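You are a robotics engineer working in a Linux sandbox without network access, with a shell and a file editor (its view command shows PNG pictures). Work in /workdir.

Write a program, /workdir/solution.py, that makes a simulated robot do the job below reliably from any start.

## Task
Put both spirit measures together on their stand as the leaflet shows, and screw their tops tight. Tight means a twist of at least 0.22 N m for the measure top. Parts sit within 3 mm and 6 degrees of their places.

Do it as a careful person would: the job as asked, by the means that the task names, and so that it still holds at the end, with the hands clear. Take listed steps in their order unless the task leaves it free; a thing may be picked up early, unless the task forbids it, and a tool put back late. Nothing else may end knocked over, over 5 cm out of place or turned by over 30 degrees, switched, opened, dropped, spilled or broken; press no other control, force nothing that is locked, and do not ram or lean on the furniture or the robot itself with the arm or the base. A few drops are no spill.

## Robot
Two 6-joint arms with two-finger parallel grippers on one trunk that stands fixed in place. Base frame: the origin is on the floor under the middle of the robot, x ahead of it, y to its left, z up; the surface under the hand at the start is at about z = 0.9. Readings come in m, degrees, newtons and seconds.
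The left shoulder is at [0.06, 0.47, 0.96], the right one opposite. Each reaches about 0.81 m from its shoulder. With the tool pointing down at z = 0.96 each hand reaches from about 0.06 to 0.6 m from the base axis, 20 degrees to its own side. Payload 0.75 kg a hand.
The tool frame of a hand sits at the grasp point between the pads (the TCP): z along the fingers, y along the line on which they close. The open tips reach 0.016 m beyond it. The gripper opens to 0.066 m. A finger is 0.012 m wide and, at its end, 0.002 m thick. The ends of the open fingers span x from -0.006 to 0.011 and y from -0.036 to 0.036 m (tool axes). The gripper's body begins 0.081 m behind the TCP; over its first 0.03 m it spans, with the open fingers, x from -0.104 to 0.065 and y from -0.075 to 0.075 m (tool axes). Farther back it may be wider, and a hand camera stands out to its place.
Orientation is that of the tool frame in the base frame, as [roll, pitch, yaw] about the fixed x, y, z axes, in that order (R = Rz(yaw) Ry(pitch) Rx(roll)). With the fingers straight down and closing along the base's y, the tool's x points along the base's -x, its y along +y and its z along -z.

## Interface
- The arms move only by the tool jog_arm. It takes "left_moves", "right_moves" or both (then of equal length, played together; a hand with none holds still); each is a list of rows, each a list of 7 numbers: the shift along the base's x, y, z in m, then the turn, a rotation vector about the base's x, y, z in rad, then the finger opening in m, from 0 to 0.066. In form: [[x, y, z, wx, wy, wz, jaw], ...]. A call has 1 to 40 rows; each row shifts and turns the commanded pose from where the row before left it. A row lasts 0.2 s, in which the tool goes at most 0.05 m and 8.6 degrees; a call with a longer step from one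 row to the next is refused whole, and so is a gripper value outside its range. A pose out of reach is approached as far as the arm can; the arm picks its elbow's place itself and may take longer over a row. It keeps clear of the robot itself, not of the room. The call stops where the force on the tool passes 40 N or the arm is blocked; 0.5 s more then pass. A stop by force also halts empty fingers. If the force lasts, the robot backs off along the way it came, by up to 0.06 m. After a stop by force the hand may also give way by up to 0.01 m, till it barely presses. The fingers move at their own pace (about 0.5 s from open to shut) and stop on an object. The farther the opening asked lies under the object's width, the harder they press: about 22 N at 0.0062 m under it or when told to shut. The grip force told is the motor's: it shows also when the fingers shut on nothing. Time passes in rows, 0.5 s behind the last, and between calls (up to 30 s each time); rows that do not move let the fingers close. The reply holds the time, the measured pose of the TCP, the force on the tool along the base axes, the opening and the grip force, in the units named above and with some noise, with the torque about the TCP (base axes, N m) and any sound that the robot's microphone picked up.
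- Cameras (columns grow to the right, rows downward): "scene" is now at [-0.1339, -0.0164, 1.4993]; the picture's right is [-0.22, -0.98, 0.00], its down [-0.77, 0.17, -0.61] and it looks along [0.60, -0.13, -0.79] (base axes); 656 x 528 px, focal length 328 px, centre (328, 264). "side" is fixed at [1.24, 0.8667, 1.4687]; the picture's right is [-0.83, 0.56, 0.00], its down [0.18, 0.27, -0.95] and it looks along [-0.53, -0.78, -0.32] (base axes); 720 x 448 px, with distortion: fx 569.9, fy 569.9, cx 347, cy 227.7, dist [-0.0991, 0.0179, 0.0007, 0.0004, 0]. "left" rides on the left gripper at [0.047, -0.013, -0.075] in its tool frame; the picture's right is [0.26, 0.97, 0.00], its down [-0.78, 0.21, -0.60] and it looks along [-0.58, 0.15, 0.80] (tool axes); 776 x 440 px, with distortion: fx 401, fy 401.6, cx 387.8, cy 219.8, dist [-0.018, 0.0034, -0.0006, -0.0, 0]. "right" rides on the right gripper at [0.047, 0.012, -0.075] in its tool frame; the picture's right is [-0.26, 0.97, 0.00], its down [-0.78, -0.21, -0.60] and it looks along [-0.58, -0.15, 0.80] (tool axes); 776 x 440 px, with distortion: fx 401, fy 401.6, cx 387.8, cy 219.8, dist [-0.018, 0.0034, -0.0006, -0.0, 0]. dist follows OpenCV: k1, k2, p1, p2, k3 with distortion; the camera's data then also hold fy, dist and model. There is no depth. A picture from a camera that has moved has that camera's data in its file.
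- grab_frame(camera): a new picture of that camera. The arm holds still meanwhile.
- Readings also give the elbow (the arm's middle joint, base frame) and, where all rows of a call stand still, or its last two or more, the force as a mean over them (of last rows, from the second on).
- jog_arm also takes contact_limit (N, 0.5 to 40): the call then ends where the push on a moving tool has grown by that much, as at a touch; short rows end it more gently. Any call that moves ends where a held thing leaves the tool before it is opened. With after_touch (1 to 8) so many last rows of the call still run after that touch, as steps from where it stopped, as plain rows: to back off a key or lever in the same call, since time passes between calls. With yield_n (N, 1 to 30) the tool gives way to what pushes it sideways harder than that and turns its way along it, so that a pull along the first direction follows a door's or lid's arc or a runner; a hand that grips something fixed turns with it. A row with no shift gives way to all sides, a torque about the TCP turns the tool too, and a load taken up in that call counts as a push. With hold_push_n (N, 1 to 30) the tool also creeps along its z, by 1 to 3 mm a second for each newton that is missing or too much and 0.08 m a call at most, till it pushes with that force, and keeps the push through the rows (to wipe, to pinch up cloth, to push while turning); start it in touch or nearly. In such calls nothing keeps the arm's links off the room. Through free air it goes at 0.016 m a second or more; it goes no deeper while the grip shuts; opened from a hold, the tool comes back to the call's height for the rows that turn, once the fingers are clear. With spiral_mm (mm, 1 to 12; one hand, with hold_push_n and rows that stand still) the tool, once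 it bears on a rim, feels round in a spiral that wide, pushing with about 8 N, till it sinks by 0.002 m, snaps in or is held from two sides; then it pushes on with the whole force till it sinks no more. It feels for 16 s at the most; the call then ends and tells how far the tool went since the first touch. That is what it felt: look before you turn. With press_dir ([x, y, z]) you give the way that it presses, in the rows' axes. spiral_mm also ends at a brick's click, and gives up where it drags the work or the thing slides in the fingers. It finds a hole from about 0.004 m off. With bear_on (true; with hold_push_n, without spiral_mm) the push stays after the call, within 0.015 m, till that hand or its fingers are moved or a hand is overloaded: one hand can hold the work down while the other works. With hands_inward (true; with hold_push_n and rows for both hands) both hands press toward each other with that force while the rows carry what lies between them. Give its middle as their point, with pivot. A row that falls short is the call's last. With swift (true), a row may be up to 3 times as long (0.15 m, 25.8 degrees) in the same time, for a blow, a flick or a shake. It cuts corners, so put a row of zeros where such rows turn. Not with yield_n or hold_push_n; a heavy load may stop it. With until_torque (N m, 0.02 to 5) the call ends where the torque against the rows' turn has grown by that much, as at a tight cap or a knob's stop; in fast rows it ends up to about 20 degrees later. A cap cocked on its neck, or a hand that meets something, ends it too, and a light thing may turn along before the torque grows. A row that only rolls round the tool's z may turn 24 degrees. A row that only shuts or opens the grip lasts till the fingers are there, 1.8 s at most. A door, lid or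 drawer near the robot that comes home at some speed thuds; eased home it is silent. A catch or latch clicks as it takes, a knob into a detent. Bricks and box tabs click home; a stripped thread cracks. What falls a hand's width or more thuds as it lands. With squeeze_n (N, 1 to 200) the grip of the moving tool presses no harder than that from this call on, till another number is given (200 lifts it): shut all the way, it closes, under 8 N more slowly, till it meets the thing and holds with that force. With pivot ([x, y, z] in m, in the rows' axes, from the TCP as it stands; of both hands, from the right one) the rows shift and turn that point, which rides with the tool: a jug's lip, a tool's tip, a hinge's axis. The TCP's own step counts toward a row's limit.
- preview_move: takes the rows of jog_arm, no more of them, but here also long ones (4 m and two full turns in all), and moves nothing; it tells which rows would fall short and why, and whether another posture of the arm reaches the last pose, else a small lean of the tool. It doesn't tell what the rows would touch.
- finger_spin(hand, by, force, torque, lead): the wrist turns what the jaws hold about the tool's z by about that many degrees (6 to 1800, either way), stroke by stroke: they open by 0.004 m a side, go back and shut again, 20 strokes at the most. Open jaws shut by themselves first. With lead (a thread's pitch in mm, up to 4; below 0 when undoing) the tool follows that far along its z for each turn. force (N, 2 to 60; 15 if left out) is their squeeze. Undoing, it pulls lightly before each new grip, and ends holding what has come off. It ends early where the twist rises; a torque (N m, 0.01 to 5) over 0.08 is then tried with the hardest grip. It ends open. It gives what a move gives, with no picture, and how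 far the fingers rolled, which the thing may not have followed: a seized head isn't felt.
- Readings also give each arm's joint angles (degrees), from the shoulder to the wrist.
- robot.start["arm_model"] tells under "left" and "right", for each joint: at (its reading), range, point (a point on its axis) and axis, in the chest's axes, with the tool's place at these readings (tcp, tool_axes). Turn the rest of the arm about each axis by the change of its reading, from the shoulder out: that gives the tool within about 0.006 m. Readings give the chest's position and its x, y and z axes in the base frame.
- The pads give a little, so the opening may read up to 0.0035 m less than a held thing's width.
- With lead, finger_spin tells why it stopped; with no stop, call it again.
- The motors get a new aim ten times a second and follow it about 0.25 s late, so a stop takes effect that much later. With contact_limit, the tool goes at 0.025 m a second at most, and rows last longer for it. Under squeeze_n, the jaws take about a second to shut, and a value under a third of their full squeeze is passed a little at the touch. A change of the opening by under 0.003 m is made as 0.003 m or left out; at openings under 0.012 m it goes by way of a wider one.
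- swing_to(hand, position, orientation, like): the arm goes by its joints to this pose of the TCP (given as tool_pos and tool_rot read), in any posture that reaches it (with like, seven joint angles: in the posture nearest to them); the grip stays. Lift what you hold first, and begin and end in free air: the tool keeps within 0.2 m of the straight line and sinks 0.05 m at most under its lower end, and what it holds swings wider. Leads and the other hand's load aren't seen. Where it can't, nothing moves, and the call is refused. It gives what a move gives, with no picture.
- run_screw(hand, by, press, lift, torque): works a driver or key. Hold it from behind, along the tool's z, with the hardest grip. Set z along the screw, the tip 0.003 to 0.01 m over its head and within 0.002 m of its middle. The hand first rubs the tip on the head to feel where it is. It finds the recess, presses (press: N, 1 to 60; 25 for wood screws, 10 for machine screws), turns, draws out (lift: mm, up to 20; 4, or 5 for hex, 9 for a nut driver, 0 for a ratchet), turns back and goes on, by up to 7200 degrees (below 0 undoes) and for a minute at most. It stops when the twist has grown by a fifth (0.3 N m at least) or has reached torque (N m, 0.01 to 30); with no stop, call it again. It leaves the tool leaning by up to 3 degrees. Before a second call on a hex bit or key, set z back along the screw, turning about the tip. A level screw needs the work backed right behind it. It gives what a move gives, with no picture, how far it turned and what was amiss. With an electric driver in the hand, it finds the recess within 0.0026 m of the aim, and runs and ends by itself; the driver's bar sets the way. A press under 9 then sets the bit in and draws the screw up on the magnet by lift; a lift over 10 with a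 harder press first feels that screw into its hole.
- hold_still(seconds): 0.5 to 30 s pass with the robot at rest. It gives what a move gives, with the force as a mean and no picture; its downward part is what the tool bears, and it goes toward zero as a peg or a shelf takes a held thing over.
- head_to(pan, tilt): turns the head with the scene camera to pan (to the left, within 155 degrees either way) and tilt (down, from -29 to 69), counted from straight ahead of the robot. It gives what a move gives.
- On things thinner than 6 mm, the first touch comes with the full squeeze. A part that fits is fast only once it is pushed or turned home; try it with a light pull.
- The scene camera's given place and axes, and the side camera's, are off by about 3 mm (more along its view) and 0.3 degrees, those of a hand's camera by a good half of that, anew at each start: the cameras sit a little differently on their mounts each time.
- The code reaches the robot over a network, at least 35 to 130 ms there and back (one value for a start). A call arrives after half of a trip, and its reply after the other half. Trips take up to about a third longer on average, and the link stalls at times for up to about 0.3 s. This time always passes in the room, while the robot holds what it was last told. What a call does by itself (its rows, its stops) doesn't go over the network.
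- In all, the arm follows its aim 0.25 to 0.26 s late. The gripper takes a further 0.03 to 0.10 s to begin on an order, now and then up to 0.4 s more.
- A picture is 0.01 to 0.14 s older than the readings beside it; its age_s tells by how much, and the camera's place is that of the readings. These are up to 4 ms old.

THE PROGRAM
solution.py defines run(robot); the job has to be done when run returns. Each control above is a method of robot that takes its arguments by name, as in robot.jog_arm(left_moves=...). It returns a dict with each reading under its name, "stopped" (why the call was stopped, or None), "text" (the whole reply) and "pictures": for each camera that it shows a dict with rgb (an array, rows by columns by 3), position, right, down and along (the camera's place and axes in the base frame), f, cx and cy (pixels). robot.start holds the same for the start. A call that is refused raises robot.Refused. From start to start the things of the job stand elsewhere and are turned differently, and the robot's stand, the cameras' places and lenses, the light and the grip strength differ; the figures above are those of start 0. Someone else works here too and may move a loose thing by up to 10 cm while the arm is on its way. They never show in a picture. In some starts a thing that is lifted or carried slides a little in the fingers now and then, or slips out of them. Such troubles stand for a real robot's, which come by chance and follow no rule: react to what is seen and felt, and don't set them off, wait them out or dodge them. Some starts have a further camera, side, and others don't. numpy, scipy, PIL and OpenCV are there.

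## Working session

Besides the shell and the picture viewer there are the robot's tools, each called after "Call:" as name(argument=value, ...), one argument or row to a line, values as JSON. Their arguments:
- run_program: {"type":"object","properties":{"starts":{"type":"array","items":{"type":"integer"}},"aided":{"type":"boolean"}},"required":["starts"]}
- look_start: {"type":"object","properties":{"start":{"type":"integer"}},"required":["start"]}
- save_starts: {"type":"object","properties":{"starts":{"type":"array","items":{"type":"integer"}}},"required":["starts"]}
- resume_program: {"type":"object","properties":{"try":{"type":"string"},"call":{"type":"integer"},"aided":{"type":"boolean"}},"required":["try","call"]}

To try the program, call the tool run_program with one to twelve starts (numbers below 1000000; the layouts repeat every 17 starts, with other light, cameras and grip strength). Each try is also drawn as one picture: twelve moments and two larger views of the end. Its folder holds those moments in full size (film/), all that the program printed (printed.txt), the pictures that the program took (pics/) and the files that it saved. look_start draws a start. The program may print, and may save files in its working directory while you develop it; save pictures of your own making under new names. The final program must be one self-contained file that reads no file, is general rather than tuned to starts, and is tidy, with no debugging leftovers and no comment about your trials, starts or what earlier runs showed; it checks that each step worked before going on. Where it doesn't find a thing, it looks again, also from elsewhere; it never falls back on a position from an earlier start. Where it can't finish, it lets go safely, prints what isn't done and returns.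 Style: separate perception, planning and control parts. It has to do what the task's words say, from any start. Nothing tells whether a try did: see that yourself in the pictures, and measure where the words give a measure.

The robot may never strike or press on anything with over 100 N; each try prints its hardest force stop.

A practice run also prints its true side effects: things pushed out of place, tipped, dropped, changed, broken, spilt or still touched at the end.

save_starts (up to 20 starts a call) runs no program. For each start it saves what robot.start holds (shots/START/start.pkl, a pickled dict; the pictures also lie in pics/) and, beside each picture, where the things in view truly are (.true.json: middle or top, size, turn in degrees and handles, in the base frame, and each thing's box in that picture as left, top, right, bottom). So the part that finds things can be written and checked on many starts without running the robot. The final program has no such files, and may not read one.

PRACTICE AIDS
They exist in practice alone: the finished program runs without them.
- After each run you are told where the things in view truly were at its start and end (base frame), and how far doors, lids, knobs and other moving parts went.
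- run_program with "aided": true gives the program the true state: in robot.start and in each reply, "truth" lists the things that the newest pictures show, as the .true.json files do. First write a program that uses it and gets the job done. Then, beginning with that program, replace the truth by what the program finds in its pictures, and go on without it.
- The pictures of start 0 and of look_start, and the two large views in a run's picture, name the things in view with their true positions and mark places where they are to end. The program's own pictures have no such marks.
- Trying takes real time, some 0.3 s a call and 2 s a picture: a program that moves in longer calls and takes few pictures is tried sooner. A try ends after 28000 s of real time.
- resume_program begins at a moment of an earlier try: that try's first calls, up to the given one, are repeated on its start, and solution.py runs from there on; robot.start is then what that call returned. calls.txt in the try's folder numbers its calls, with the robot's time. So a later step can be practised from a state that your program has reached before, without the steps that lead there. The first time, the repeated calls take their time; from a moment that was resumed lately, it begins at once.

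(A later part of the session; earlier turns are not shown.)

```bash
        frame = inverse(self.rig.camera_on_hand(view.hand))
        fit = locate(view.unblocked(), [FingerTips(view.opening)], frame, doubt_of(frame, 2 * MM, 0.004))
        if fit.support > 0.7:
            self.rig.record(view, None, fit)
            self.rig.adjust()

    def learn_arm(self, view):
        """Sights the stand with an arm whose errors may still be large."""
        frame = self.seen_from(view, self.stand.frame)
        swing = np.vstack([np.cross(np.eye(3), frame[:3, 3] + (0, 0, 0.08)).T, np.eye(3)])
        known = any(s.hand == view.hand and s.thing for s in self.rig.sightings)
        doubt = swing @ swing.T * (0.02 if known else 0.035) ** 2 + doubt_of(frame, 0.005, 0.003, 0.02)
        fit = locate(view, STAND.shape, frame, doubt, trials=12000)
        if fit.support > 0.6:
            self.rig.record(view, self.stand, fit)
            self.rig.adjust(6)
        return fit.support > 0.6

    def face_stand(self, views):
        """Settles which of the rods is the tall one; tells whether the stand had to be turned round."""
        tip = [Tube(SHORT_ROD.tip / MM + 3, TALL_ROD.tip / MM, 3)]
        lead = 0
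        for view in views:
            for side in (1, -1):
                frame = self.seen_from(view, self.stand.frame @ pose((side * TALL_ROD.offset, 0, 0)))
                fit = fit_shape(view, tip, frame, doubt_of(frame, 0.5 * MM, 0.005), (4, 3, 2))
                lead += side * (fit.support - 0.4) * (fit.share > 0.6)
        self.stand.place[2] += np.pi * (lead < 0)
        return lead < 0

    def fit_stand(self, view, shift, spin):
        frame = self.seen_from(view, self.stand.frame)
        doubt = doubt_of(frame, (shift, shift, 0.7 * MM), 0.2 * DEG, spin)
        return locate(view, self.assembly(), frame, doubt, trials=int(400 * shift / MM), starts=2 + (shift > 3 * MM))

    def rods_moved(self, view, fit):
        """By how much a fit has the rods away from where they were thought to be."""
        rods = [rod.at(0.1) for rod in RODS]
        return length((apply(self.rig.camera(view) @ fit.frame, rods) - apply(self.stand.frame, rods))[:, :2]).max()

    def track_stand(self, view):
        """Sights the stand near its known place; tells whether it is there."""
        fit = self.fit_stand(view, 1.5 * MM, 0.7 * DEG)
        if fit.support < 0.6:
            fit = max(fit, self.fit_stand(view, 10 * MM, 7 * DEG), key=lambda fit: fit.support)
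        if fit.support < 0.5 or fit.share < 0.4:
            return False
        if self.rods_moved(view, fit) > 1.5 * MM:
            self.stand = Thing(STAND, place_of(self.rig.camera(view) @ fit.frame), UPRIGHT)
        self.rig.record(view, self.stand, fit)
        self.rig.adjust(3)
        return True

    def stand_in_place(self, view):
        """Whether a picture that shows only some of the stand agrees with its known place."""
        fit = self.fit_stand(view, 1.5 * MM, 0.7 * DEG)
        return fit.share < 0.1 or fit.support > 0.3 and self.rods_moved(view, fit) < 4 * MM

    def dragged(self, rod, shift):
        """Notes that the stand has been pulled by a rod, so that it swings round like a trailer."""
        point, yaw = apply(self.stand.frame, rod.at(0)), self.stand.place[2]
        for step in [shift / 10] * 10:
            point, yaw = point + step, yaw + np.sign(rod.offset) * (step @ turn(2, yaw)[:, 1]) / 0.24
        self.stand = Thing(STAND, np.r_[point[:2] - rod.offset * turn(2, yaw)[:2, 0], yaw], UPRIGHT)

    def sight_mounted(self, view, kind, rod, lift=0.0, spread=2 * MM):
        """Fits a part on its rod: its merit, and its frame as seen from its seat."""
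        seat = self.seen_from(view, self.stand.frame @ pose(rod.at(rod.seats[kind])))
        view = self.behind_stand(view)
        doubt = doubt_of(seat, (0.7 * MM, 0.7 * MM, spread), 1.5 * DEG, 6 * DEG if kind.period else 0.01 * DEG)
        fit = locate(view, kind.shape, seat @ pose((0, 0, lift)), doubt, trials=800, starts=2)
        return fit.support / kind.contrast * (fit.share > 0.3), inverse(seat) @ fit.frame

    # ---- parts in the hand

    def sight_held(self, view, kind, held):
        """A held part's frame in the tool's axes as the picture has it, or None if it is not there."""
        camera = self.rig.camera_on_hand(view.hand)
        frame, axes = inverse(camera) @ held, inverse(camera)
        if kind is RING:
            tint = tint_of(view, kind, frame)
            return held if tint is not None and tint[1] > 0.3 else None
        fits = []
        for shift, tilt in ((0.7 * MM, 1.2 * DEG), (3 * MM, 6 * DEG)):
            doubt = doubt_of(axes, (shift, 0.3 * MM, shift), (0.4 * DEG, tilt), 0.4 * DEG)
            doubt += doubt_of(frame, 0, 0, 2 * tilt * bool(kind.period))
            fits.append(locate(view, kind.shape, frame, doubt, trials=1500, starts=2))
        steady, slid = fits
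        return camera @ (slid if slid.support > steady.support + 0.08 else steady).frame

    # ---- loose parts

    def sight(self, view, thing, spread=3 * MM):
        """Fits a loose thing near its known place; returns the merit and the fit."""
        spin = 4 * DEG if thing.oriented else 0.01 * DEG
        doubt = doubt_of(self.seen_from(view, pose()), (spread, spread, 1.5 * MM), 0.5 * DEG, spin)
        fit = locate(view, thing.kind.shape, self.seen_from(view, thing.frame), doubt, trials=500, starts=1)
        return merit_of(view, thing, fit), fit

    def confirm(self, view, thing):
        """Sights a thing from close by; if it is not there, it is struck off."""
        merit, fit = self.sight(self.behind_stand(view), thing)
        if merit < 0.6:
            self.loose.remove(thing)
            return False
        if thing.distance((self.rig.camera(view) @ fit.frame @ inverse(thing.rest))[:3, 3]) > 3 * MM:
            self.rig.forget(thing)
        self.rig.record(view, thing, fit)
        self.rig.adjust(3)
        return True

    def discover(self, views, low, high, kinds=PARTS):
        """Adds the parts that are missing and that the views agree on."""
        views = [self.behind_stand(view) for view in views]
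        finds = [find for view in views for kind in kinds if self.missing(kind) for rest in rests_of(kind)
                 for find in search_table(view, self.rig.camera(view), kind, rest, low, high) if find[0] > 0.55]
        rated = []
        for _, thing in sorted(finds, key=lambda find: -find[0]):
            if not any(other.kind is thing.kind and other.rest is thing.rest and other.distance(thing.place) < 0.012
                       for _, other, _ in rated):
                rated.append(self._rate(views, thing))
        for rating, thing, looks in sorted(rated, key=lambda entry: -entry[0]):
            room = all(other.distance(thing.place) > min(other.kind.radius, 0.02) + 0.012 for other in self.loose)
            if rating > 0.62 and room and self.missing(thing.kind):
                self.loose.append(thing)
                for view, merit, fit in looks:
                    if merit > 0.7:
                        self.rig.record(view, thing, fit)
        self.rig.adjust(5)
        self._note_holders()
        return rated

    def _rate(self, views, thing):
        looks = []
        for view in views:
            frame = self.seen_from(view, thing.frame)
            if length(frame[:3, 3]) < 0.55 and view.shows(apply(frame, thing.kind.skin)).mean() > 0.6:
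                looks.append((view, *self.sight(view, thing)))
        merits = np.array([merit for _, merit, _ in looks] + [0.4])
        weights = np.array([fit.share * 0.3 / length(fit.frame[:3, 3]) for _, _, fit in looks] + [0.25])
        return np.average(merits, weights=weights), thing, looks

    def _note_holders(self):
        rings = [thing.place[:2] for thing in self.loose if thing.on_rails]
        along = self.holders[0][2] if self.holders else np.pi / 2
        if len(rings) == 2:
            self.holders, along = [], np.arctan2(*(rings[0] - rings[1])[::-1])
        self.holders += [np.r_[ring, along] for ring in rings
                         if all(length(ring - place[:2]) > 0.01 for place in self.holders)]

    def covers(self, view, points):
        """Which of some points of the table the view shows well enough to find a part there."""
        into, view = inverse(self.rig.camera(view)), self.behind_stand(view)
        corners = np.array([(1, 1, 0), (1, -1, 1), (-1, -1, 0), (-1, 1, 1)]) * 0.018
        return np.all([view.shows(apply(into, points + corner)) for corner in corners]
                      + [length(apply(into, points)) < 0.42], 0)

    def chart(self, views):
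        """Marks out the bare table among the parts."""
        known = np.vstack([apply(thing.frame, thing.kind.skin)[:, :2] for thing in self.loose + [self.stand]])
        grid = np.stack(np.meshgrid(np.arange(10, 85), np.arange(-85, 86)), -1).reshape(-1, 2) * 0.01
        sides = ConvexHull(known).equations
        among = (grid @ sides[:, :2].T + sides[:, 2]).max(1) < 0.03
        plain = cKDTree(known).query(grid)[0] < 0.02
        for view in views:
            points = apply(inverse(self.rig.camera(view)), np.c_[grid, np.full(len(grid), TABLE)])
            tints = view.tints[view.at(points)]
            plain |= view.shows(points) & (points[:, 2] > 0.05) & (tints[:, 0] > -0.5) & (length(tints[:, 1:]) < 0.06)
        self.bare, self.unknown = grid[among & plain], grid[~(among & plain)]


def rests_of(kind):
    return [ON_RAILS, UPRIGHT] if kind is RING else [UPRIGHT]


E
sed -i 's/STAND.shape + bench.stacked()/bench.assembly()/' src/e_plan.py
cat > src/f_arm.py <<'E'
# ======================================================================================
# Control
# ======================================================================================

class Setback(Exception):
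    """Something did not go as planned; it is worth another try."""


class Stuck(Exception):
    """The job cannot be finished."""


class Arm:
    """Moves one arm through true poses, making up for the sag and the friction of its joints."""

    PLAY = np.array([3.0, 15.0, 6.0, 2.5, 5.0, 2.0]) * 1e-3    # command needed to start a joint

    def __init__(self, robot, rig, hand):
        self.robot, self.rig, self.hand = robot, rig, hand
        self.reply = robot.start
        self.command = told_pose(self.reply, hand)
        self.slack = np.zeros(6)
        self.opening = FULL_OPENING
        self.load = ()          # the kind of the part in the fingers, and its frame in the tool's axes
        self.parked = False

    @property
    def joints(self):
        return inverse_kinematics(SHOULDER[self.hand], told_pose(self.reply, self.hand))

    @property
    def tool(self):
        return self.rig.true_tool(self.hand, self.joints)

    @property
    def part(self):
        """The frame of the part that it holds."""
        return self.tool @ self.load[1]

    @property
    def gap(self):
        return self.reply[self.hand + "_finger_gap"]

    def accept(self, reply, restart=False):
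        """Takes in a reply; after a stop the robot commands the pose that it has reached."""
        self.reply, self.parked = reply, False
        if restart or reply["stopped"]:
            self.command, self.slack = told_pose(reply, self.hand), np.zeros(6)

    def jog(self, rows, **options):
        moves = [[*map(float, row), float(self.opening)] for row in rows]
        self.accept(self.robot.jog_arm(**{self.hand + "_moves": moves}, **options), "hold_push_n" in options)

    def follow(self, poses, rest=1, **options):
        """Goes through closely spaced poses."""
        shoulder, previous, rows = SHOULDER[self.hand], self.joints, []
        sag = inverse_kinematics(shoulder, self.command) - previous - self.slack
        for joints in self.rig.joints_for(self.hand, np.array(poses)):
            self.slack = np.clip(self.slack + 12 * wrap(joints - previous), -self.PLAY, self.PLAY)
            command = forward_kinematics(shoulder, joints + sag + self.slack)
            step = difference(self.command, command)
            count = int(max(length(step[:3]) / 0.048, length(step[3:]) / (8.4 * DEG))) + 1
            rows += [step / count] * count
            self.command, previous = command, joints
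        rows += [np.zeros(6)] * rest
        for first in range(0, len(rows), 40):
            self.jog(rows[first:first + 40], **options)
            if self.reply["stopped"]:
                raise Setback(self.reply["stopped"])

    def move(self, target, pace=0.02, rest=1, **options):
        """Goes along a straight line, by pace in each row."""
        self.follow(between(self.tool, target, pace)[1:], rest, **options)

    def settle(self, target, point, margin, tries=3):
        """Swings the wrist alone, which sticks least, until a point of the tool is over its place in the target."""
        for _ in range(tries):
            tool = self.tool
            wrist, nose = apply(tool, [(0, 0, -WRIST_TO_TCP), point])
            miss = (apply(target, point) - nose)[:2]
            if length(miss) < margin:
                break
            if length(miss) > 4 * MM:
                self.move(target, rest=2)
                continue
            swing = Rotation.from_rotvec(np.array([-miss[1], miss[0], 0]) / (nose - wrist)[2]).as_matrix()
            self.follow([pose(wrist + swing @ (tool[:3, 3] - wrist), swing @ tool[:3, :3])])

    def set_fingers(self, opening, **options):
        self.opening = min(opening, FULL_OPENING)
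        self.jog([np.zeros(6)] * 2, **options)

    def press(self, force, **options):
        """Creeps straight down until it pushes with a force."""
        self.jog([np.zeros(6)] * 2, hold_push_n=force, press_dir=[0, 0, -1], **options)

    def spin(self, degrees, torque, pitch):
        self.accept(self.robot.finger_spin(hand=self.hand, by=degrees, force=15, torque=torque, lead=pitch), True)
        self.opening = self.gap

    def look(self):
        view = View(self.robot.grab_frame(camera=self.hand)["pictures"][self.hand], self.hand, self.gap)
        view.blockers.append((blinkers(self.gap), inverse(self.rig.camera_on_hand(self.hand))))
        return view


E
cat > src/g_job.py <<'E'
SQUEEZE = 18                    # newtons
RING_PINCH = 6 * MM             # by how much the soft ring is squashed to hold it
TIGHT = 0.32                    # newton metres, with some room over what the task asks
THREAD_PITCH = 1.5              # millimetres
ATTEMPTS = 10


class Job:
    """The steps of the work, each with its checks."""

    def __init__(self, robot):
        self.robot = robot
        self.rig = Rig(robot.start)
        self.bench = Bench(self.rig)
        self.planner = Planner(self.bench)
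        self.arms = {hand: Arm(robot, self.rig, hand) for hand in HANDS}
        self.main = None
        self.last_seen = {}     # where to begin the search for a kind of part that is missing

    def work(self):
        self.survey()
        far_rod = self.planner.far_rod(self.main)
        if self.planner.mounters(BAR, far_rod):     # the other hand may not reach that rod later on
            self.mount(BAR, far_rod)
        self.bring_stand()
        for kind, rod in LEAFLET:
            self.mount(kind, rod)

    def persist(self, done, step, what):
        """Takes a step again and again until the work is done, drawing back after each setback."""
        for _ in range(ATTEMPTS):
            if done():
                return
            try:
                step()
            except Setback:
                self.draw_back()
        if not done():
            raise Stuck(what)

    # ---- getting about

    def travel(self, hand, goal, opening=None, rest=1):
        """Takes a hand to a pose, with the other one out of its way."""
        arm = self.arms[hand]
        for other in self.arms.values():
            if other is not arm:
                self.park(other)
        self.glide(arm, goal, opening, rest)
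        return arm

    def glide(self, arm, goal, opening, rest):
        width = arm.gap if arm.load else max(arm.gap, opening or 0)
        arm.opening = opening or arm.opening
        arm.follow(self.planner.route(arm.hand, arm.tool, goal, width, arm.load), rest)

    def park(self, arm):
        if not arm.parked:
            self.glide(arm, parking(arm.hand), None, 0)
            arm.parked = True

    def draw_back(self):
        """Lifts the working hand straight out of whatever it is in, and notes if it has lost its load."""
        for arm in self.arms.values():
            if not arm.parked:
                arm.set_fingers(arm.opening if arm.load else max(arm.opening, 0.03))
                if arm.load and not self.grips(arm, arm.load[0]):
                    self.lose_load(arm)
                course, distance, height, yaw, tilt = stance_of(arm.hand, arm.tool)
                high = drawn_in(arm.hand, np.array([course, distance, max(height, 1.09), yaw, tilt]))
                with suppress(Setback):
                    arm.move(tool_of(arm.hand, high), 0.012)

    # ---- looking

    def look_over_scene(self):
        for arm in self.arms.values():
            self.park(arm)
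        for pan, tilt in ((0, 48), (20, 42), (-20, 54)):
            self.robot.head_to(pan=pan, tilt=tilt)
            if self.bench.find_stand(View(self.robot.grab_frame(camera="scene")["pictures"]["scene"])):
                return
        raise Stuck("the stand is not to be seen")

    def survey(self):
        """Finds the stand and the parts, and learns from the same pictures how the arms truly stand."""
        bench = self.bench
        self.look_over_scene()
        views = {hand: [self.travel(hand, tool, rest=2).look() for tool in self.planner.first_looks(hand)]
                 for hand in HANDS}
        of_stand = [view for hand in HANDS for view in views[hand][:2]]
        for _ in range(2):
            self.rig.sightings = []
            for view in of_stand:
                bench.learn_fingers(view)
                bench.learn_arm(view)
            if not bench.face_stand(of_stand):
                break
        views, depth = sum(views.values(), []), bench.stand.place[0]
        bench.discover(views, (depth - 0.2, -0.78), (depth + 0.2, 0.78))
        bench.discover(views, (depth - 0.2, -0.78), (depth + 0.2, 0.78))
        self.main = self.planner.main_hand()
        for kind in PARTS:
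            if bench.missing(kind):
                views += self.search(kind)
        bench.chart(views)

    def search(self, kind):
        """Looks the table over, from where a part was last seen outwards, until it is found."""
        bench, views = self.bench, []
        near = self.last_seen.get(kind, bench.stand.place)
        depth = np.mean([thing.place[0] for thing in bench.loose + [bench.stand]])
        low, high = (max(depth - 0.22, 0.15), -0.78), (depth + 0.26, 0.78)
        points = np.stack(np.meshgrid(*(np.arange(a, b, 0.03) for a, b in zip(low, high)), [TABLE]), -1).reshape(-1, 3)
        points = points[np.argsort(length(points[:, :2] - near[:2]))]
        points = points[length(points[:, :2] - bench.stand.place[:2]) > 0.05]
        while len(points) and bench.missing(kind):
            hands = sorted(HANDS, key=lambda hand: length(points[0] - SHOULDER[hand]))
            hand, tool = next(((hand, tool) for hand in hands for tool in self.planner.lookouts(hand, points[0])),
                              (None, None))
            points = points[length(points - points[0]) > 0.045]
            if hand:
                views.append(self.travel(hand, tool, FULL_OPENING).look())
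                bench.discover(views[-1:], low, high)
                points = points[~bench.covers(views[-1], points)]
        if bench.missing(kind):
            raise Stuck(f"a {kind.name} is not to be found")
        return views

    def views_of_stand(self, hand, rod=None):
        """Pictures of the stand from one side after another, each of which has renewed its place."""
        for again in (False, True):
            middle = apply(self.bench.stand.frame, (rod.offset / 2 if rod else 0, 0, 0.065))
            seen = False
            for tool in self.planner.lookouts(hand, middle):
                view = self.travel(hand, tool, FULL_OPENING, 2).look()
                if self.bench.track_stand(view):
                    seen = True
                    yield view
            if seen or again:
                return
            self.look_over_scene()

    def look_at_stand(self, hand):
        if next(self.views_of_stand(hand), None) is None:
            raise Setback("the stand is not where it was")

    # ---- handling parts

    @staticmethod
    def grips(arm, kind):
        return kind is RING or -5 * MM < arm.gap - kind.width < 2.5 * MM

    def lose_load(self, arm):
        self.last_seen[arm.load[0]] = arm.part[:3, 3]
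        arm.load, arm.opening = (), max(arm.gap, 0.03)

    def look_at_load(self, arm):
        """Sees how the part now sits in the fingers; returns the picture, with the part as a blocker."""
        kind, view = arm.load[0], arm.look()
        held = self.bench.sight_held(view, *arm.load) if self.grips(arm, kind) else None
        if held is None:
            self.lose_load(arm)
            raise Setback("the part is gone from the fingers")
        arm.load = kind, held
        return view.behind([copy_opaque(solid) for solid in kind.shape],
                           inverse(self.rig.camera_on_hand(arm.hand)) @ held)

    def pick_up(self, pick):
        thing, kind = pick.thing, pick.thing.kind
        arm = self.travel(pick.hand, pick.hover, FULL_OPENING, 2)
        self.last_seen[kind] = thing.place
        if not self.bench.confirm(arm.look(), thing):
            raise Setback("the part is not where it was")
        tool = pick.frame @ pick.grasp
        self.travel(pick.hand, raised(tool, kind.height + LEAD_IN), opening_for(kind))
        arm.move(raised(tool, 6 * MM), 0.01, 2)
        arm.move(tool, 0.003, 2)
        arm.settle(tool, PAD, 1.2 * MM)
        arm.set_fingers(kind.width - RING_PINCH if kind is RING else 0.0, squeeze_n=SQUEEZE)
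        if not self.grips(arm, kind):
            arm.set_fingers(opening_for(kind))
            raise Setback("the fingers have missed the part")
        held = inverse(arm.tool) @ pick.frame
        arm.load = kind, shifted(held, (0, -apply(held, (0, 0, kind.grip[0] * MM))[1], 0))
        self.bench.loose.remove(thing)
        arm.move(raised(arm.tool, 0.035), 0.012)
        self.look_at_load(arm)
        return arm

    def let_go(self, arm, rise):
        arm.set_fingers(arm.load[0].width + 0.012)
        arm.load = ()
        arm.move(raised(arm.tool, rise), 0.015, 0)

    def set_down(self, arm, spots):
        """Stands the held part on the first of some spots that the hand can get to."""
        kind = arm.load[0]
        frames = (self.planner.setting_down(arm.hand, *arm.load, spot) for spot in spots)
        frame = next((frame for frame in frames if frame is not None), None)
        if frame is None:
            raise Stuck(f"there is no room to set a {kind.name} down")
        self.travel(arm.hand, raised(frame, 0.03) @ inverse(arm.load[1]))
        self.look_at_load(arm)
        arm.move(raised(frame, 0.005) @ inverse(arm.load[1]), 0.01, 2)
        arm.move(raised(arm.tool, TABLE - 0.5 * MM - arm.part[2, 3]), 0.003, 2)
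        place = place_of(arm.part)
        self.bench.loose.append(Thing(kind, place, UPRIGHT))
        self.let_go(arm, kind.height + LEAD_IN)

    def put_aside(self, arm):
        thing = Thing(arm.load[0], place_of(arm.part), UPRIGHT)
        self.set_down(arm, self.planner.spots(thing, arm.hand, ()))

    def ferry(self, things, hand, useful, avoid=()):
        """Moves one of some things to a spot where it is of use; tells whether there was such a move."""
        for thing in things:
            move = self.planner.ferry(thing, hand, useful, avoid)
            if move:
                pick, spot = move
                self.set_down(self.pick_up(pick), [spot] + self.planner.spots(thing, hand, avoid))
                return True
        return False

    def loaded_arm(self):
        return next((arm for arm in self.arms.values() if arm.load), None)

    # ---- the stand

    def bring_stand(self):
        """Slides the stand to where the main hand can stand upright over both rods."""
        planner, bench = self.planner, self.bench
        goal = planner.stand_goal(self.main)

        def aside(thing):
            return thing not in planner.in_the_way(goal) and next(planner.picks(thing), None)

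        def step():
            lost = [kind for kind in PARTS if bench.missing(kind)]
            if self.loaded_arm():
                self.put_aside(self.loaded_arm())
            elif lost:
                self.search(lost[0])
            elif not self.ferry(planner.in_the_way(goal), self.main, aside, [planner.sweep(goal, 0.01)]):
                self.drag(goal)

        for _ in range(2):
            with suppress(Stuck):
                return self.persist(lambda: planner.within_reach(self.main, bench.stand.place), step, "")
        raise Stuck("the stand cannot be brought within reach")

    def drag(self, goal):
        pull = None if goal is None else self.planner.drag(goal)
        if pull is None:
            raise Stuck("there is no way to take hold of the stand")
        hand, rod, way_in, shift = pull
        before = self.bench.stand.place.copy()
        self.look_at_stand(hand)
        if length(self.bench.stand.place - before) > 0.006:
            return
        arm = self.travel(hand, way_in[0], 0.03)
        arm.follow([step for a, b in zip(way_in, way_in[1:]) for step in between(a, b, 0.012)[1:]], 2)
        arm.set_fingers(0.0, squeeze_n=200)
        start = arm.tool
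        try:
            if not self.grips(arm, STAND):
                raise Setback("the fingers have missed the stand")
            arm.move(shifted(start, shift), 0.008, 2)
        finally:
            gone = (arm.tool - start)[:3, 3] * (1, 1, 0)
            self.bench.dragged(rod, gone)
            arm.accept(arm.reply)
            arm.set_fingers(0.03)
        arm.follow([shifted(step, gone) for step in way_in[::-1]])
        self.look_at_stand(hand)

    # ---- putting together

    def mount(self, kind, rod):
        self.persist(lambda: kind in self.bench.stacks[rod], lambda: self.advance(kind, rod),
                     f"the {kind.name} does not go onto the {rod.name} rod")

    def advance(self, kind, rod):
        """Does the next thing that brings a part of this kind nearer to its seat."""
        planner, bench = self.planner, self.bench
        if self.loaded_arm():
            return self.put_on(self.loaded_arm(), rod)
        if bench.missing(kind):
            self.search(kind)
        picks = [pick for pick in (planner.direct(thing, rod) for thing in bench.of_kind(kind)) if pick]
        if picks:
            pick = min(picks, key=lambda pick: pick.cost)
            if not any(s.hand == pick.hand and s.thing is bench.stand for s in self.rig.sightings):
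                self.look_at_stand(pick.hand)
            return self.put_on(self.pick_up(pick), rod)
        hands = sorted(planner.mounters(kind, rod), key=lambda hand: hand != self.main)
        things = sorted(bench.of_kind(kind), key=lambda thing: thing.distance(bench.stand.place))
        if not any(self.ferry(things, hand, lambda thing: planner.direct(thing, rod)) for hand in hands):
            raise Stuck(f"no {kind.name} can be brought to the {rod.name} rod")

    def put_on(self, arm, rod):
        planner, kind = self.planner, arm.load[0]
        plan = planner.mounting(arm.hand, *arm.load, rod)
        if plan:
            self.travel(arm.hand, plan.hover, rest=2)
            in_place = self.bench.stand_in_place(self.look_at_load(arm))
            plan = planner.mounting(arm.hand, *arm.load, rod) if in_place else None
        if plan is None:
            self.put_aside(arm)
            return self.look_at_stand(arm.hand)

        def tool_at(height):
            return planner.over_rod(rod, height, plan.spin) @ inverse(arm.load[1])

        clear = tool_at(rod.summit(kind) + LEAD_IN)
        self.travel(arm.hand, clear)
        for rim in rod.rims(kind):
            arm.move(tool_at(rim + 4 * MM), 0.008, 2)
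            arm.settle(tool_at(rim + 4 * MM), arm.load[1][:3, 3], 0.7 * MM)
            self.pass_rim(arm, rim)
        if kind is TOP:
            self.screw_on(arm, rod)
        else:
            self.lower(arm, plan.release)
            self.let_go(arm, clear[2, 3] - arm.tool[2, 3])
        self.inspect(arm.hand, kind, rod)

    @staticmethod
    def height_of(arm):
        return arm.part[2, 3] - TABLE

    def sink_to(self, arm, height, pace):
        arm.move(raised(arm.tool, height - self.height_of(arm)), pace, 2)

    def pass_rim(self, arm, rim):
        """Lowers the part over an edge; if it catches, the hand feels for the bore."""
        kind = arm.load[0]
        if kind is RING:
            return self.sink_to(arm, rim - 2 * MM, 0.002)
        if kind is TOP:
            return arm.press(4, spiral_mm=3)
        self.sink_to(arm, rim - 9 * MM, 0.003)
        if self.height_of(arm) > rim - 3 * MM:
            arm.press(4, spiral_mm=3)
        if self.height_of(arm) > rim - 3 * MM:
            raise Setback("the part has not found the rod")

    def lower(self, arm, height):
        if arm.load[0] is not RING:
            self.sink_to(arm, height - 0.5 * MM, 0.008)
            if self.height_of(arm) > height + 3 * MM:
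                self.sink_to(arm, height - 3 * MM, 0.003)
            if self.height_of(arm) > height + 4 * MM:
                raise Setback("the part sticks on its way down")

    def screw_on(self, arm, rod):
        for _ in range(8):
            arm.spin(720, TIGHT, THREAD_PITCH)
            if arm.reply["stopped"]:
                break
        self.let_go(arm, 0.035)

    def inspect(self, hand, kind, rod):
        """Looks whether a part has come to sit in its place."""
        for view in self.views_of_stand(hand, rod):
            merit, frame = self.bench.sight_mounted(view, kind, rod)
            if merit > 0.6 and abs(frame[2, 3]) < 2.5 * MM:
                self.bench.stacks[rod].append(kind)
                return
        self.last_seen[kind] = self.bench.stand.place
        raise Setback("the part is not on its seat")

    def finish(self):
        """Sets down what is still held and takes the hands away."""
        for _ in range(3):
            try:
                if self.loaded_arm():
                    self.put_aside(self.loaded_arm())
                for arm in self.arms.values():
                    self.park(arm)
                return
            except (Setback, Stuck):
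                self.draw_back()


def copy_opaque(solid):
    solid = copy.copy(solid)
    solid.clear = False
    return solid


def run(robot):
    job = Job(robot)
    try:
        job.work()
    except (Setback, Stuck, robot.Refused) as reason:
        print("Cannot finish:", reason)
    job.finish()
    undone = [f"{kind.name} on the {rod.name} rod" for kind, rod in LEAFLET if kind not in job.bench.stacks[rod]]
    print("Not done: " + ", ".join(undone) if undone else "Both measures are put together and their tops are tight.")
E
sed -i 's/^from contextlib import contextmanager/from contextlib import contextmanager, suppress/' src/a_geometry.py
cat > tools/harness.py <<'E'
"""Dev only: logging, overlays and checkpoints round the real program."""
import pickle,os,time,functools,traceback
import numpy as np,cv2,lib
from lib import *
from rec import Rec,say
np.set_printoptions(precision=1,suppress=True,linewidth=200)
def consts():
    C={('K',k.name):k for k in PARTS+[STAND]}|{('R',r.name):r for r in RODS}
    for k in PARTS:
        for i,r in enumerate(rests_of(k)): C['rest',k.name,i]=r
    return C
def save(obj,robot,name):
    ids={id(v):k for k,v in consts().items()};ids[id(robot)]=('robot',)
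    class P(pickle.Pickler):
        def persistent_id(s,o): return ids.get(id(o))
    with open(name+'.ck','wb') as f: P(f).dump(obj)
def restore(path,robot):
    C=consts()
    class U(pickle.Unpickler):
        def persistent_load(s,k): return robot if k==('robot',) else C[k]
    return U(open(path,'rb')).load()
def overlay(view,items,name=None,crop=None,zoom=1):
    im=cv2.resize(np.ascontiguousarray(view.rgb[...,::-1]),None,fx=zoom,fy=zoom,interpolation=cv2.INTER_CUBIC)
    for shape,frame,col in items:
        p,n,s=view.outline(shape,frame,4.0)
        for u in view.project(apply(frame,p)): cv2.circle(im,tuple(int(v) for v in (u+.5)*zoom),0 if zoom<2 else 1,col,-1)
    if crop: im=im[crop[1]*zoom:crop[3]*zoom,crop[0]*zoom:crop[2]*zoom]
    if name: cv2.imwrite(name,im,[cv2.IMWRITE_JPEG_QUALITY,92])
    return im
G={};U=np.r_[[MM]*3,[DEG]*3]
def hook(cls,name,before=None,after=None):
    f=getattr(cls,name)
    @functools.wraps(f)
    def g(*a,**k):
        c=before(*a,**k) if before else None
        try: r=f(*a,**k)
        except (Setback,Stuck) as e:
            if not hasattr(e,'told'): e.told=1;log('!!',type(e).__name__,name,str(e)[:160])
            raise
        if after: after(r,c,*a,**k)
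        return r
    setattr(cls,name,g)
def log(*a): r=G['robot'];say(f"{r.n:4d} {getattr(r,'last',r.start).get('clock',0):5.0f}",*a)
def shot(v,items,tag): overlay(v,items,f"o{G['robot'].n:04d}_{tag}.jpg")
def truth(kind,p,rad=.05):
    return [(t['centre'],t['yaw'],t['tilt']) for t in G['robot'].last.get('truth',[]) if t['name']==kind.name and length(np.array(t['centre'][:2])-p[:2])<rad]
def instrument():
    GREEN=(0,255,0);loc=lib.locate
    def locate(*a,**k): f=loc(*a,**k);G.setdefault('fits',[]).append(f);G['fits']=G['fits'][-4:];return f
    lib.locate=locate
    def ck(j,tag):
        if not j.loaded_arm(): save(j,G['robot'],f"c{G['robot'].n:04d}")
        log('==',tag)
    hook(Job,'mount',lambda j,k,r:k in j.bench.stacks[r] or ck(j,f'{k.name} {r.name}'))
    hook(Job,'bring_stand',lambda j:ck(j,'bring'))
    hook(Job,'survey',after=lambda r,c,j:log('survey',len(j.bench.loose),j.bench.stand.place*(1000,1000,1/DEG),f'cpu {time.process_time():.0f}'))
    hook(Job,'search',lambda j,k:log('?? search',k.name),lambda r,c,j,k:log('   found after',len(r),[(t.place*(1000,1000,1/DEG),t.rest[2,2:].round(3).tolist()) for t in j.bench.of_kind(k)]))
    hook(Job,'pick_up',lambda j,p:log('pick',p.thing.kind.name,p.hand,p.thing.place[:2]*1000,stance_of(p.hand,p.frame@p.grasp)[3:]/DEG),lambda r,c,j,p:None)
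    hook(Job,'set_down',after=lambda r,c,j,*a,**k:log('  down',j.bench.loose[-1].place[:2]*1000))
    hook(Job,'drag',lambda j,g:log('drag to',g*(1000,1000,1/DEG)))
    hook(Job,'put_on',lambda j,a,r:save(j,G['robot'],f"c{G['robot'].n:04d}p") if a.load[0] in (TOP,RING,CORK) else None)
    for n in ('advance','finish','look_at_load'): hook(Job,n)
    hook(Job,'draw_back',lambda j:log('  draw back'))
    def off(j,a):
        p=apply(inverse(j.bench.stand.frame),a.part[:3,3]);p[0]-=np.sign(p[0])*.052;return p/MM
    hook(Job,'pass_rim',lambda j,a,rim:off(j,a),lambda r,c,j,a,rim:log('  rim',f'{rim/MM:.0f}',c-(0,0,rim/MM),'->',off(j,a)-(0,0,rim/MM)))
    hook(Job,'let_go',lambda j,a,r:log('  let go',off(j,a) if length(off(j,a)[:2])<20 else f'z {j.height_of(a)/MM:.1f}',f'gap {a.gap/MM:.1f}'))
    def told(r,c,a,*x,**k):
        t=[l for l in a.reply['text'].split('\n') if not l.startswith(('left_','right_','chest','head','clock','right joints','left joints','stopped'))]
        log('  ~',f"{a.reply['clock']-c[0]:.0f}s dz {(a.tool[2,3]-c[1])/MM:.1f}",str(a.reply['stopped'])[:110],t)
    for n in ('press','spin'): hook(Arm,n,lambda a,*x,**k:(a.reply['clock'],a.tool[2,3]),told)
    def conf(r,c,b,v,t):
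        f=G['fits'][-1];m=merit_of(b.behind_stand(v),t,f);log('  see',f'{m:.2f}',((b.rig.camera(v)@f.frame)[:3,3]-c[:3,3])/MM,'' if r else truth(t.kind,t.place,.15));shot(v,[(t.kind.shape,f.frame,GREEN)],'see')
    hook(Bench,'confirm',lambda b,v,t:t.frame,conf)
    def held(r,c,b,v,k,h):
        if r is None: log('  held NONE');shot(v,[],'held');return
        log('  held',*([f'{f.support:.2f}' for f in G['fits'][-2:]] if k is not RING else []),difference(np.eye(4),inverse(h)@r)/U,f'gap {v.opening/MM:.1f}');shot(v,[(k.shape,inverse(b.rig.camera_on_hand(v.hand))@r,GREEN)],'held')
    hook(Bench,'sight_held',after=held)
    def st(r,c,b,v,s,sp): log('  stand',f'{s/MM:.0f}mm sup {r.support:.2f} share {r.share:.2f} off {b.rods_moved(v,r)/MM:.1f}',f'yaw {wrap(heading(b.rig.camera(v)@r.frame)-b.stand.place[2])/DEG:.1f}');shot(v,[(b.assembly(),r.frame,(0,0,255))],'stand')
    hook(Bench,'fit_stand',after=st)
    def mo(r,c,b,v,k,rod,*a,**kw):
        log('  seat',f'{r[0]:.2f}',difference(np.eye(4),r[1])/U,truth(k,apply(b.stand.frame,rod.at(0)),.03));shot(b.behind_stand(v),[(k.shape,G['fits'][-1].frame,GREEN)],'seat')
    hook(Bench,'sight_mounted',after=mo)
def main(robot,checkpoint=None,body=None):
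    robot=G['robot']=Rec(robot);instrument()
    if checkpoint:
        job=restore('/workdir/runs/'+checkpoint+'.ck',robot);robot.n=int(os.path.basename(checkpoint)[1:5])
        lib.Job=lambda r:job;job.survey=lambda:None
        def survey_free_save(obj,r,name,s=save):
            d={k:obj.__dict__.pop(k) for k in ('survey','work') if k in obj.__dict__};s(obj,r,name);obj.__dict__.update(d)
        globals()['save']=survey_free_save
        if body: job.work=lambda:body(job)
    elif body: Job.work=body
    try: lib.run(robot)
    except Exception: say(traceback.format_exc());print('CRASH')
    log('end',f'cpu {time.process_time():.0f}')
E
sh tools/build.sh; cat > solution.py <<'E'
import sys; sys.path[:0]=['/workdir','/workdir/tools']
import harness
from lib import *
def body(j):
    j.survey()
    far_rod = j.planner.far_rod(j.main)
    if j.planner.mounters(BAR, far_rod): j.mount(BAR, far_rod)
    j.bring_stand()
    for kind, rod in LEAFLET[:8]: j.mount(kind, rod)
    harness.save(j,j.robot,f'c{j.robot.n:04d}')
def run(robot): harness.main(robot,body=body)
E
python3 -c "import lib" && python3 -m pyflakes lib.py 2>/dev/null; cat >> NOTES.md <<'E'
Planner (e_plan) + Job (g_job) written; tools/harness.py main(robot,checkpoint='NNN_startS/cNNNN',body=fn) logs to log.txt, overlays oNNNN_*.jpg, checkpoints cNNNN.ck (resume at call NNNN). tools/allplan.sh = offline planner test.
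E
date
```

```text
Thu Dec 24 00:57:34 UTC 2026
```

Call:
run_program(
  starts=[0,8],
  aided=true,
)

```text
start 0: the program ran to its end; ended at 501 s after 246 calls; force stops 0; side effects: none; picture: runs/017_start0/film.png
truly, at the start (base frame, m): measure stand middle [0.395, -0.03, 0.976], turned -90.0 degrees; push bar middle [0.273, -0.088, 0.906], turned 91.0 degrees; spring middle [0.292, 0.034, 0.909], turned -45.0 degrees; valve body middle [0.406, -0.276, 0.913], turned 10.0 degrees; seal ring middle [0.446, -0.445, 0.915], turned -83.0 degrees; plunger middle [0.331, -0.056, 0.91], turned -19.0 degrees; short chamber middle [0.373, 0.24, 0.921], turned -84.0 degrees; cork collar middle [0.421, -0.34, 0.91], turned 56.0 degrees; push bar middle [0.295, 0.147, 0.906], turned 103.0 degrees; spring middle [0.458, -0.049, 0.909], turned 164.0 degrees; valve body middle [0.299, -0.445, 0.913], turned 28.0 degrees; seal ring middle [0.455, -0.52, 0.915], turned -83.0 degrees; plunger middle [0.375, 0.136, 0.91], turned 156.0 degrees; tall chamber middle [0.318, -0.314, 0.934], turned -174.0 degrees; cork collar middle [0.373, -0.537, 0.91], turned 13.0 degrees; measure top middle [0.321, -0.196, 0.918], turned 18.0 degrees
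truly, at the end (base frame, m): measure stand middle [0.395, -0.03, 0.976], turned -90.0 degrees; push bar middle [0.273, -0.088, 0.906], turned 91.0 degrees; spring middle [0.292, 0.034, 0.909], turned -45.0 degrees; valve body middle [0.406, -0.276, 0.913], turned 10.0 degrees; seal ring middle [0.446, -0.445, 0.915], turned -83.0 degrees; plunger middle [0.247, -0.18, 0.91], turned -4.0 degrees; short chamber middle [0.373, 0.24, 0.921], turned -84.0 degrees; cork collar middle [0.421, -0.34, 0.91], turned 56.0 degrees; push bar middle [0.395, 0.022, 0.928], turned 86.0 degrees; spring middle [0.458, -0.049, 0.909], turned 164.0 degrees; valve body middle [0.299, -0.445, 0.913], turned 28.0 degrees; seal ring middle [0.455, -0.52, 0.915], turned -83.0 degrees; plunger middle [0.375, 0.136, 0.91], turned 156.0 degrees; tall chamber middle [0.318, -0.314, 0.934], turned -174.0 degrees; cork collar middle [0.373, -0.537, 0.91], turned 13.0 degrees; measure top middle [0.267, -0.25, 0.918], turned -27.0 degrees
Cannot finish: the stand cannot be brought within reach
Not done: push bar on the 50 ml rod, spring on the 25 ml rod, spring on the 50 ml rod, valve body on the 25 ml rod, valve body on the 50 ml rod, seal ring on the 25 ml rod, seal ring on the 50 ml rod, plunger on the 25 ml rod, plunger on the 50 ml rod, short chamber on the 25 ml rod, tall chamber on the 50 ml rod, measure top on the 25 ml rod, measure top on the 50 ml rod, cork collar on the 25 ml rod, cork collar on the 50 ml rod

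start 8: the program ran to its end; ended at 988 s after 496 calls; force stops 0; side effects: none; picture: runs/017_start8/film.png
truly, at the start (base frame, m): measure stand middle [0.421, -0.023, 0.976], turned 93.0 degrees; push bar middle [0.309, 0.153, 0.906], turned -86.0 degrees; spring middle [0.34, 0.081, 0.909], turned 93.0 degrees; valve body middle [0.433, -0.282, 0.913], turned 5.0 degrees; seal ring middle [0.45, -0.46, 0.915], turned -104.0 degrees; plunger middle [0.418, 0.172, 0.91], turned 26.0 degrees; short chamber middle [0.312, 0.296, 0.921], turned 152.0 degrees; cork collar middle [0.457, -0.358, 0.91], turned 167.0 degrees; push bar middle [0.33, -0.01, 0.906], turned 125.0 degrees; spring middle [0.362, 0.151, 0.909], turned 37.0 degrees; valve body middle [0.282, -0.591, 0.913], turned -17.0 degrees; seal ring middle [0.433, -0.533, 0.915], turned -104.0 degrees; plunger middle [0.398, -0.175, 0.91], turned 51.0 degrees; tall chamber middle [0.471, -0.609, 0.934], turned 5.0 degrees; cork collar middle [0.346, -0.176, 0.91], turned 177.0 degrees; measure top middle [0.305, -0.288, 0.918], turned 70.0 degrees
truly, at the end (base frame, m): measure stand middle [0.322, -0.112, 0.976], turned 85.0 degrees; push bar middle [0.326, -0.06, 0.928], turned -97.0 degrees; spring middle [0.317, -0.164, 0.943], turned 62.0 degrees; valve body middle [0.326, -0.06, 0.966], turned 36.0 degrees; seal ring middle [0.448, -0.44, 0.915], turned -95.0 degrees; plunger middle [0.418, 0.172, 0.91], turned 26.0 degrees; short chamber middle [0.312, 0.296, 0.921], turned 152.0 degrees; cork collar middle [0.457, -0.358, 0.91], turned 167.0 degrees; push bar middle [0.318, -0.164, 0.928], turned 86.0 degrees; spring middle [0.326, -0.061, 0.943], turned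 20.0 degrees; valve body middle [0.317, -0.164, 0.966], turned 61.0 degrees; seal ring middle [0.435, -0.518, 0.915], turned -116.0 degrees; plunger middle [0.371, -0.272, 0.91], turned 42.0 degrees; tall chamber middle [0.471, -0.609, 0.934], turned 5.0 degrees; cork collar middle [0.368, -0.34, 0.91], turned 154.0 degrees; measure top middle [0.305, -0.288, 0.918], turned 70.0 degrees
Cannot finish: a seal ring is not to be found
Not done: seal ring on the 25 ml rod, seal ring on the 50 ml rod, plunger on the 25 ml rod, plunger on the 50 ml rod, short chamber on the 25 ml rod, tall chamber on the 50 ml rod, measure top on the 25 ml rod, measure top on the 50 ml rod, cork collar on the 25 ml rod, cork collar on the 50 ml rod
```

```bash
cd /workdir; cat runs/017_start0/log.txt
```

```text
  29     0 survey 16 [398.  -31.3 269.8] cpu 49
  29     0 == push bar 25 ml
  29     0 pick push bar left [298.  146.7] [12.5 30. ]
  32     0   see 0.82 [ 0.8  0.3 -0.5] 
  37   110 !! Setback pick_up the fingers have missed the part
  37   110   draw back
  39   114 pick push bar left [298.2 147.1] [12.5 30. ]
  41     0   see 0.00 [-1.4  2.6 -0.9] [([0.323, 0.227, 0.906], 105.0, 0)]
  41     0 !! Setback pick_up the part is not where it was
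  41     0   draw back
  43   121 ?? search push bar
  45     0    found after 1 [(array([275.3, -88.5,  90.5]), [1.0, 0.0]), (array([328. , 226.9, 104.9]), [1.0, 0.0])]
  45     0 pick push bar left [328.  226.9] [ 3.1 30. ]
  47     0   see 0.81 [ 0.1  0.3 -0.2] 
  56     0   held 0.50 0.50 [ 0.2 -0.   0.3  1.7 -3.   1.2] gap 23.1
  58     0   held 0.54 0.52 [-0.1 -0.1  0.1 -0.1 -0.4 -0.3] gap 23.1
  58     0   stand 2mm sup 0.76 share 0.38 off 1.1 yaw -0.6
  63   149   rim 126 [0.2 0.6 1. ] -> [ 1.8  1.3 -5.3]
  66   155   rim 52 [ 0.2 -0.   3.3] -> [ 0.4  0.1 -6.6]
  67   157   let go [ 0.8  0.4 23.4] gap 23.1
  71     0   stand 2mm sup 0.74 share 0.91 off 1.0 yaw -0.1
  71     0   seat 1.11 [-0.2  0.4 -1.3  0.7  1.3  0.4] [([0.395, 0.022, 0.928], 90.0, 0)]
  71     0 == bring
  71     0 pick plunger right [334.2 -56.7] [-15.  20.]
  74     0   see 1.04 [ 0.2  0.4 -0.3] 
  80     0   held 0.55 0.58 [ 0.7 -0.3  0.6 -0.7  2.1  0. ] gap 13.0
  82     0   held 0.70 0.70 [ 0.3  0.2 -0.1  0.2 -4.2 -0. ] gap 13.0
  84   192   let go z 0.2 gap 13.0
  86   194   down [ 249.5 -179.9]
  86   194 pick measure top right [ 323.8 -196.4] [ 0. 10.]
  88     0   see 0.80 [-0.4 -1.3  0.7] 
  94     0   held 0.44 0.50 [ 0.1 -0.   0.2 -0.6 -1.1 -0. ] gap 42.9
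  96     0   held 0.48 0.48 [-0.1 -0.1  0.  -0.   0.9  0. ] gap 42.9
  98   211   let go z 0.2 gap 42.9
 100   214   down [ 268.8 -250.8]
 100   214 drag to [ 360.  -130.   281.7]
 103     0   stand 2mm sup 0.72 share 0.99 off 0.4 yaw -0.1
 107   233 !! Setback drag the fingers have missed the stand
 107   233   draw back
 109   237 drag to [ 360.  -130.   281.7]
 111     0   stand 2mm sup 0.72 share 0.93 off 0.1 yaw 0.0
 115   248 !! Setback drag the fingers have missed the stand
 115   248   draw back
 117   252 drag to [ 360.  -130.   281.7]
 119     0   stand 2mm sup 0.72 share 0.94 off 0.7 yaw -0.1
 123   263 !! Setback drag the fingers have missed the stand
 123   263   draw back
 125   267 drag to [ 360.  -130.   281.7]
 127     0   stand 2mm sup 0.72 share 0.94 off 0.7 yaw -0.1
 131   278 !! Setback drag the fingers have missed the stand
 131   278   draw back
 133   282 drag to [ 360.  -130.   281.7]
 135     0   stand 2mm sup 0.72 share 0.94 off 0.4 yaw 0.0
 139   294 !! Setback drag the fingers have missed the stand
 139   294   draw back
 141   298 drag to [ 360.  -130.   281.7]
 143     0   stand 2mm sup 0.72 share 0.94 off 0.2 yaw -0.1
 147   309 !! Setback drag the fingers have missed the stand
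 147   309   draw back
 149   313 drag to [ 360.  -130.   281.7]
 151     0   stand 2mm sup 0.71 share 0.95 off 0.5 yaw 0.0
 155   324 !! Setback drag the fingers have missed the stand
 155   324   draw back
 157   328 drag to [ 360.  -130.   281.7]
 159     0   stand 2mm sup 0.72 share 0.94 off 0.5 yaw -0.0
 163   339 !! Setback drag the fingers have missed the stand
 163   339   draw back
 165   343 drag to [ 360.  -130.   281.7]
 167     0   stand 2mm sup 0.71 share 0.93 off 0.3 yaw -0.0
 171   354 !! Setback drag the fingers have missed the stand
 171   354   draw back
 173   358 drag to [ 360.  -130.   281.7]
 175     0   stand 2mm sup 0.70 share 0.94 off 0.3 yaw 0.0
 179   369 !! Setback drag the fingers have missed the stand
 179   369   draw back
 181   373 drag to [ 360.  -130.   281.7]
 183     0   stand 2mm sup 0.71 share 0.94 off 0.3 yaw -0.0
 187   384 !! Setback drag the fingers have missed the stand
 187   384   draw back
 189   388 drag to [ 360.  -130.   281.7]
 191     0   stand 2mm sup 0.70 share 0.93 off 0.1 yaw 0.0
 195   399 !! Setback drag the fingers have missed the stand
 195   399   draw back
 197   404 drag to [ 360.  -130.   281.7]
 199     0   stand 2mm sup 0.71 share 0.95 off 0.3 yaw 0.0
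 203   415 !! Setback drag the fingers have missed the stand
 203   415   draw back
 205   419 drag to [ 360.  -130.   281.7]
 207     0   stand 2mm sup 0.70 share 0.93 off 0.4 yaw -0.0
 211   430 !! Setback drag the fingers have missed the stand
 211   430   draw back
 213   434 drag to [ 360.  -130.   281.7]
 215     0   stand 2mm sup 0.70 share 0.93 off 0.6 yaw 0.0
 219   445 !! Setback drag the fingers have missed the stand
 219   445   draw back
 221   449 drag to [ 360.  -130.   281.7]
 223     0   stand 2mm sup 0.71 share 0.94 off 0.2 yaw -0.1
 227   460 !! Setback drag the fingers have missed the stand
 227   460   draw back
 229   464 drag to [ 360.  -130.   281.7]
 231     0   stand 2mm sup 0.70 share 0.94 off 0.6 yaw -0.0
 235   475 !! Setback drag the fingers have missed the stand
 235   475   draw back
 237   479 drag to [ 360.  -130.   281.7]
 239     0   stand 2mm sup 0.71 share 0.94 off 0.1 yaw 0.0
 243   490 !! Setback drag the fingers have missed the stand
 243   490   draw back
 245   494 !! Stuck bring_stand the stand cannot be brought within reach
 246   501 end cpu 72
```

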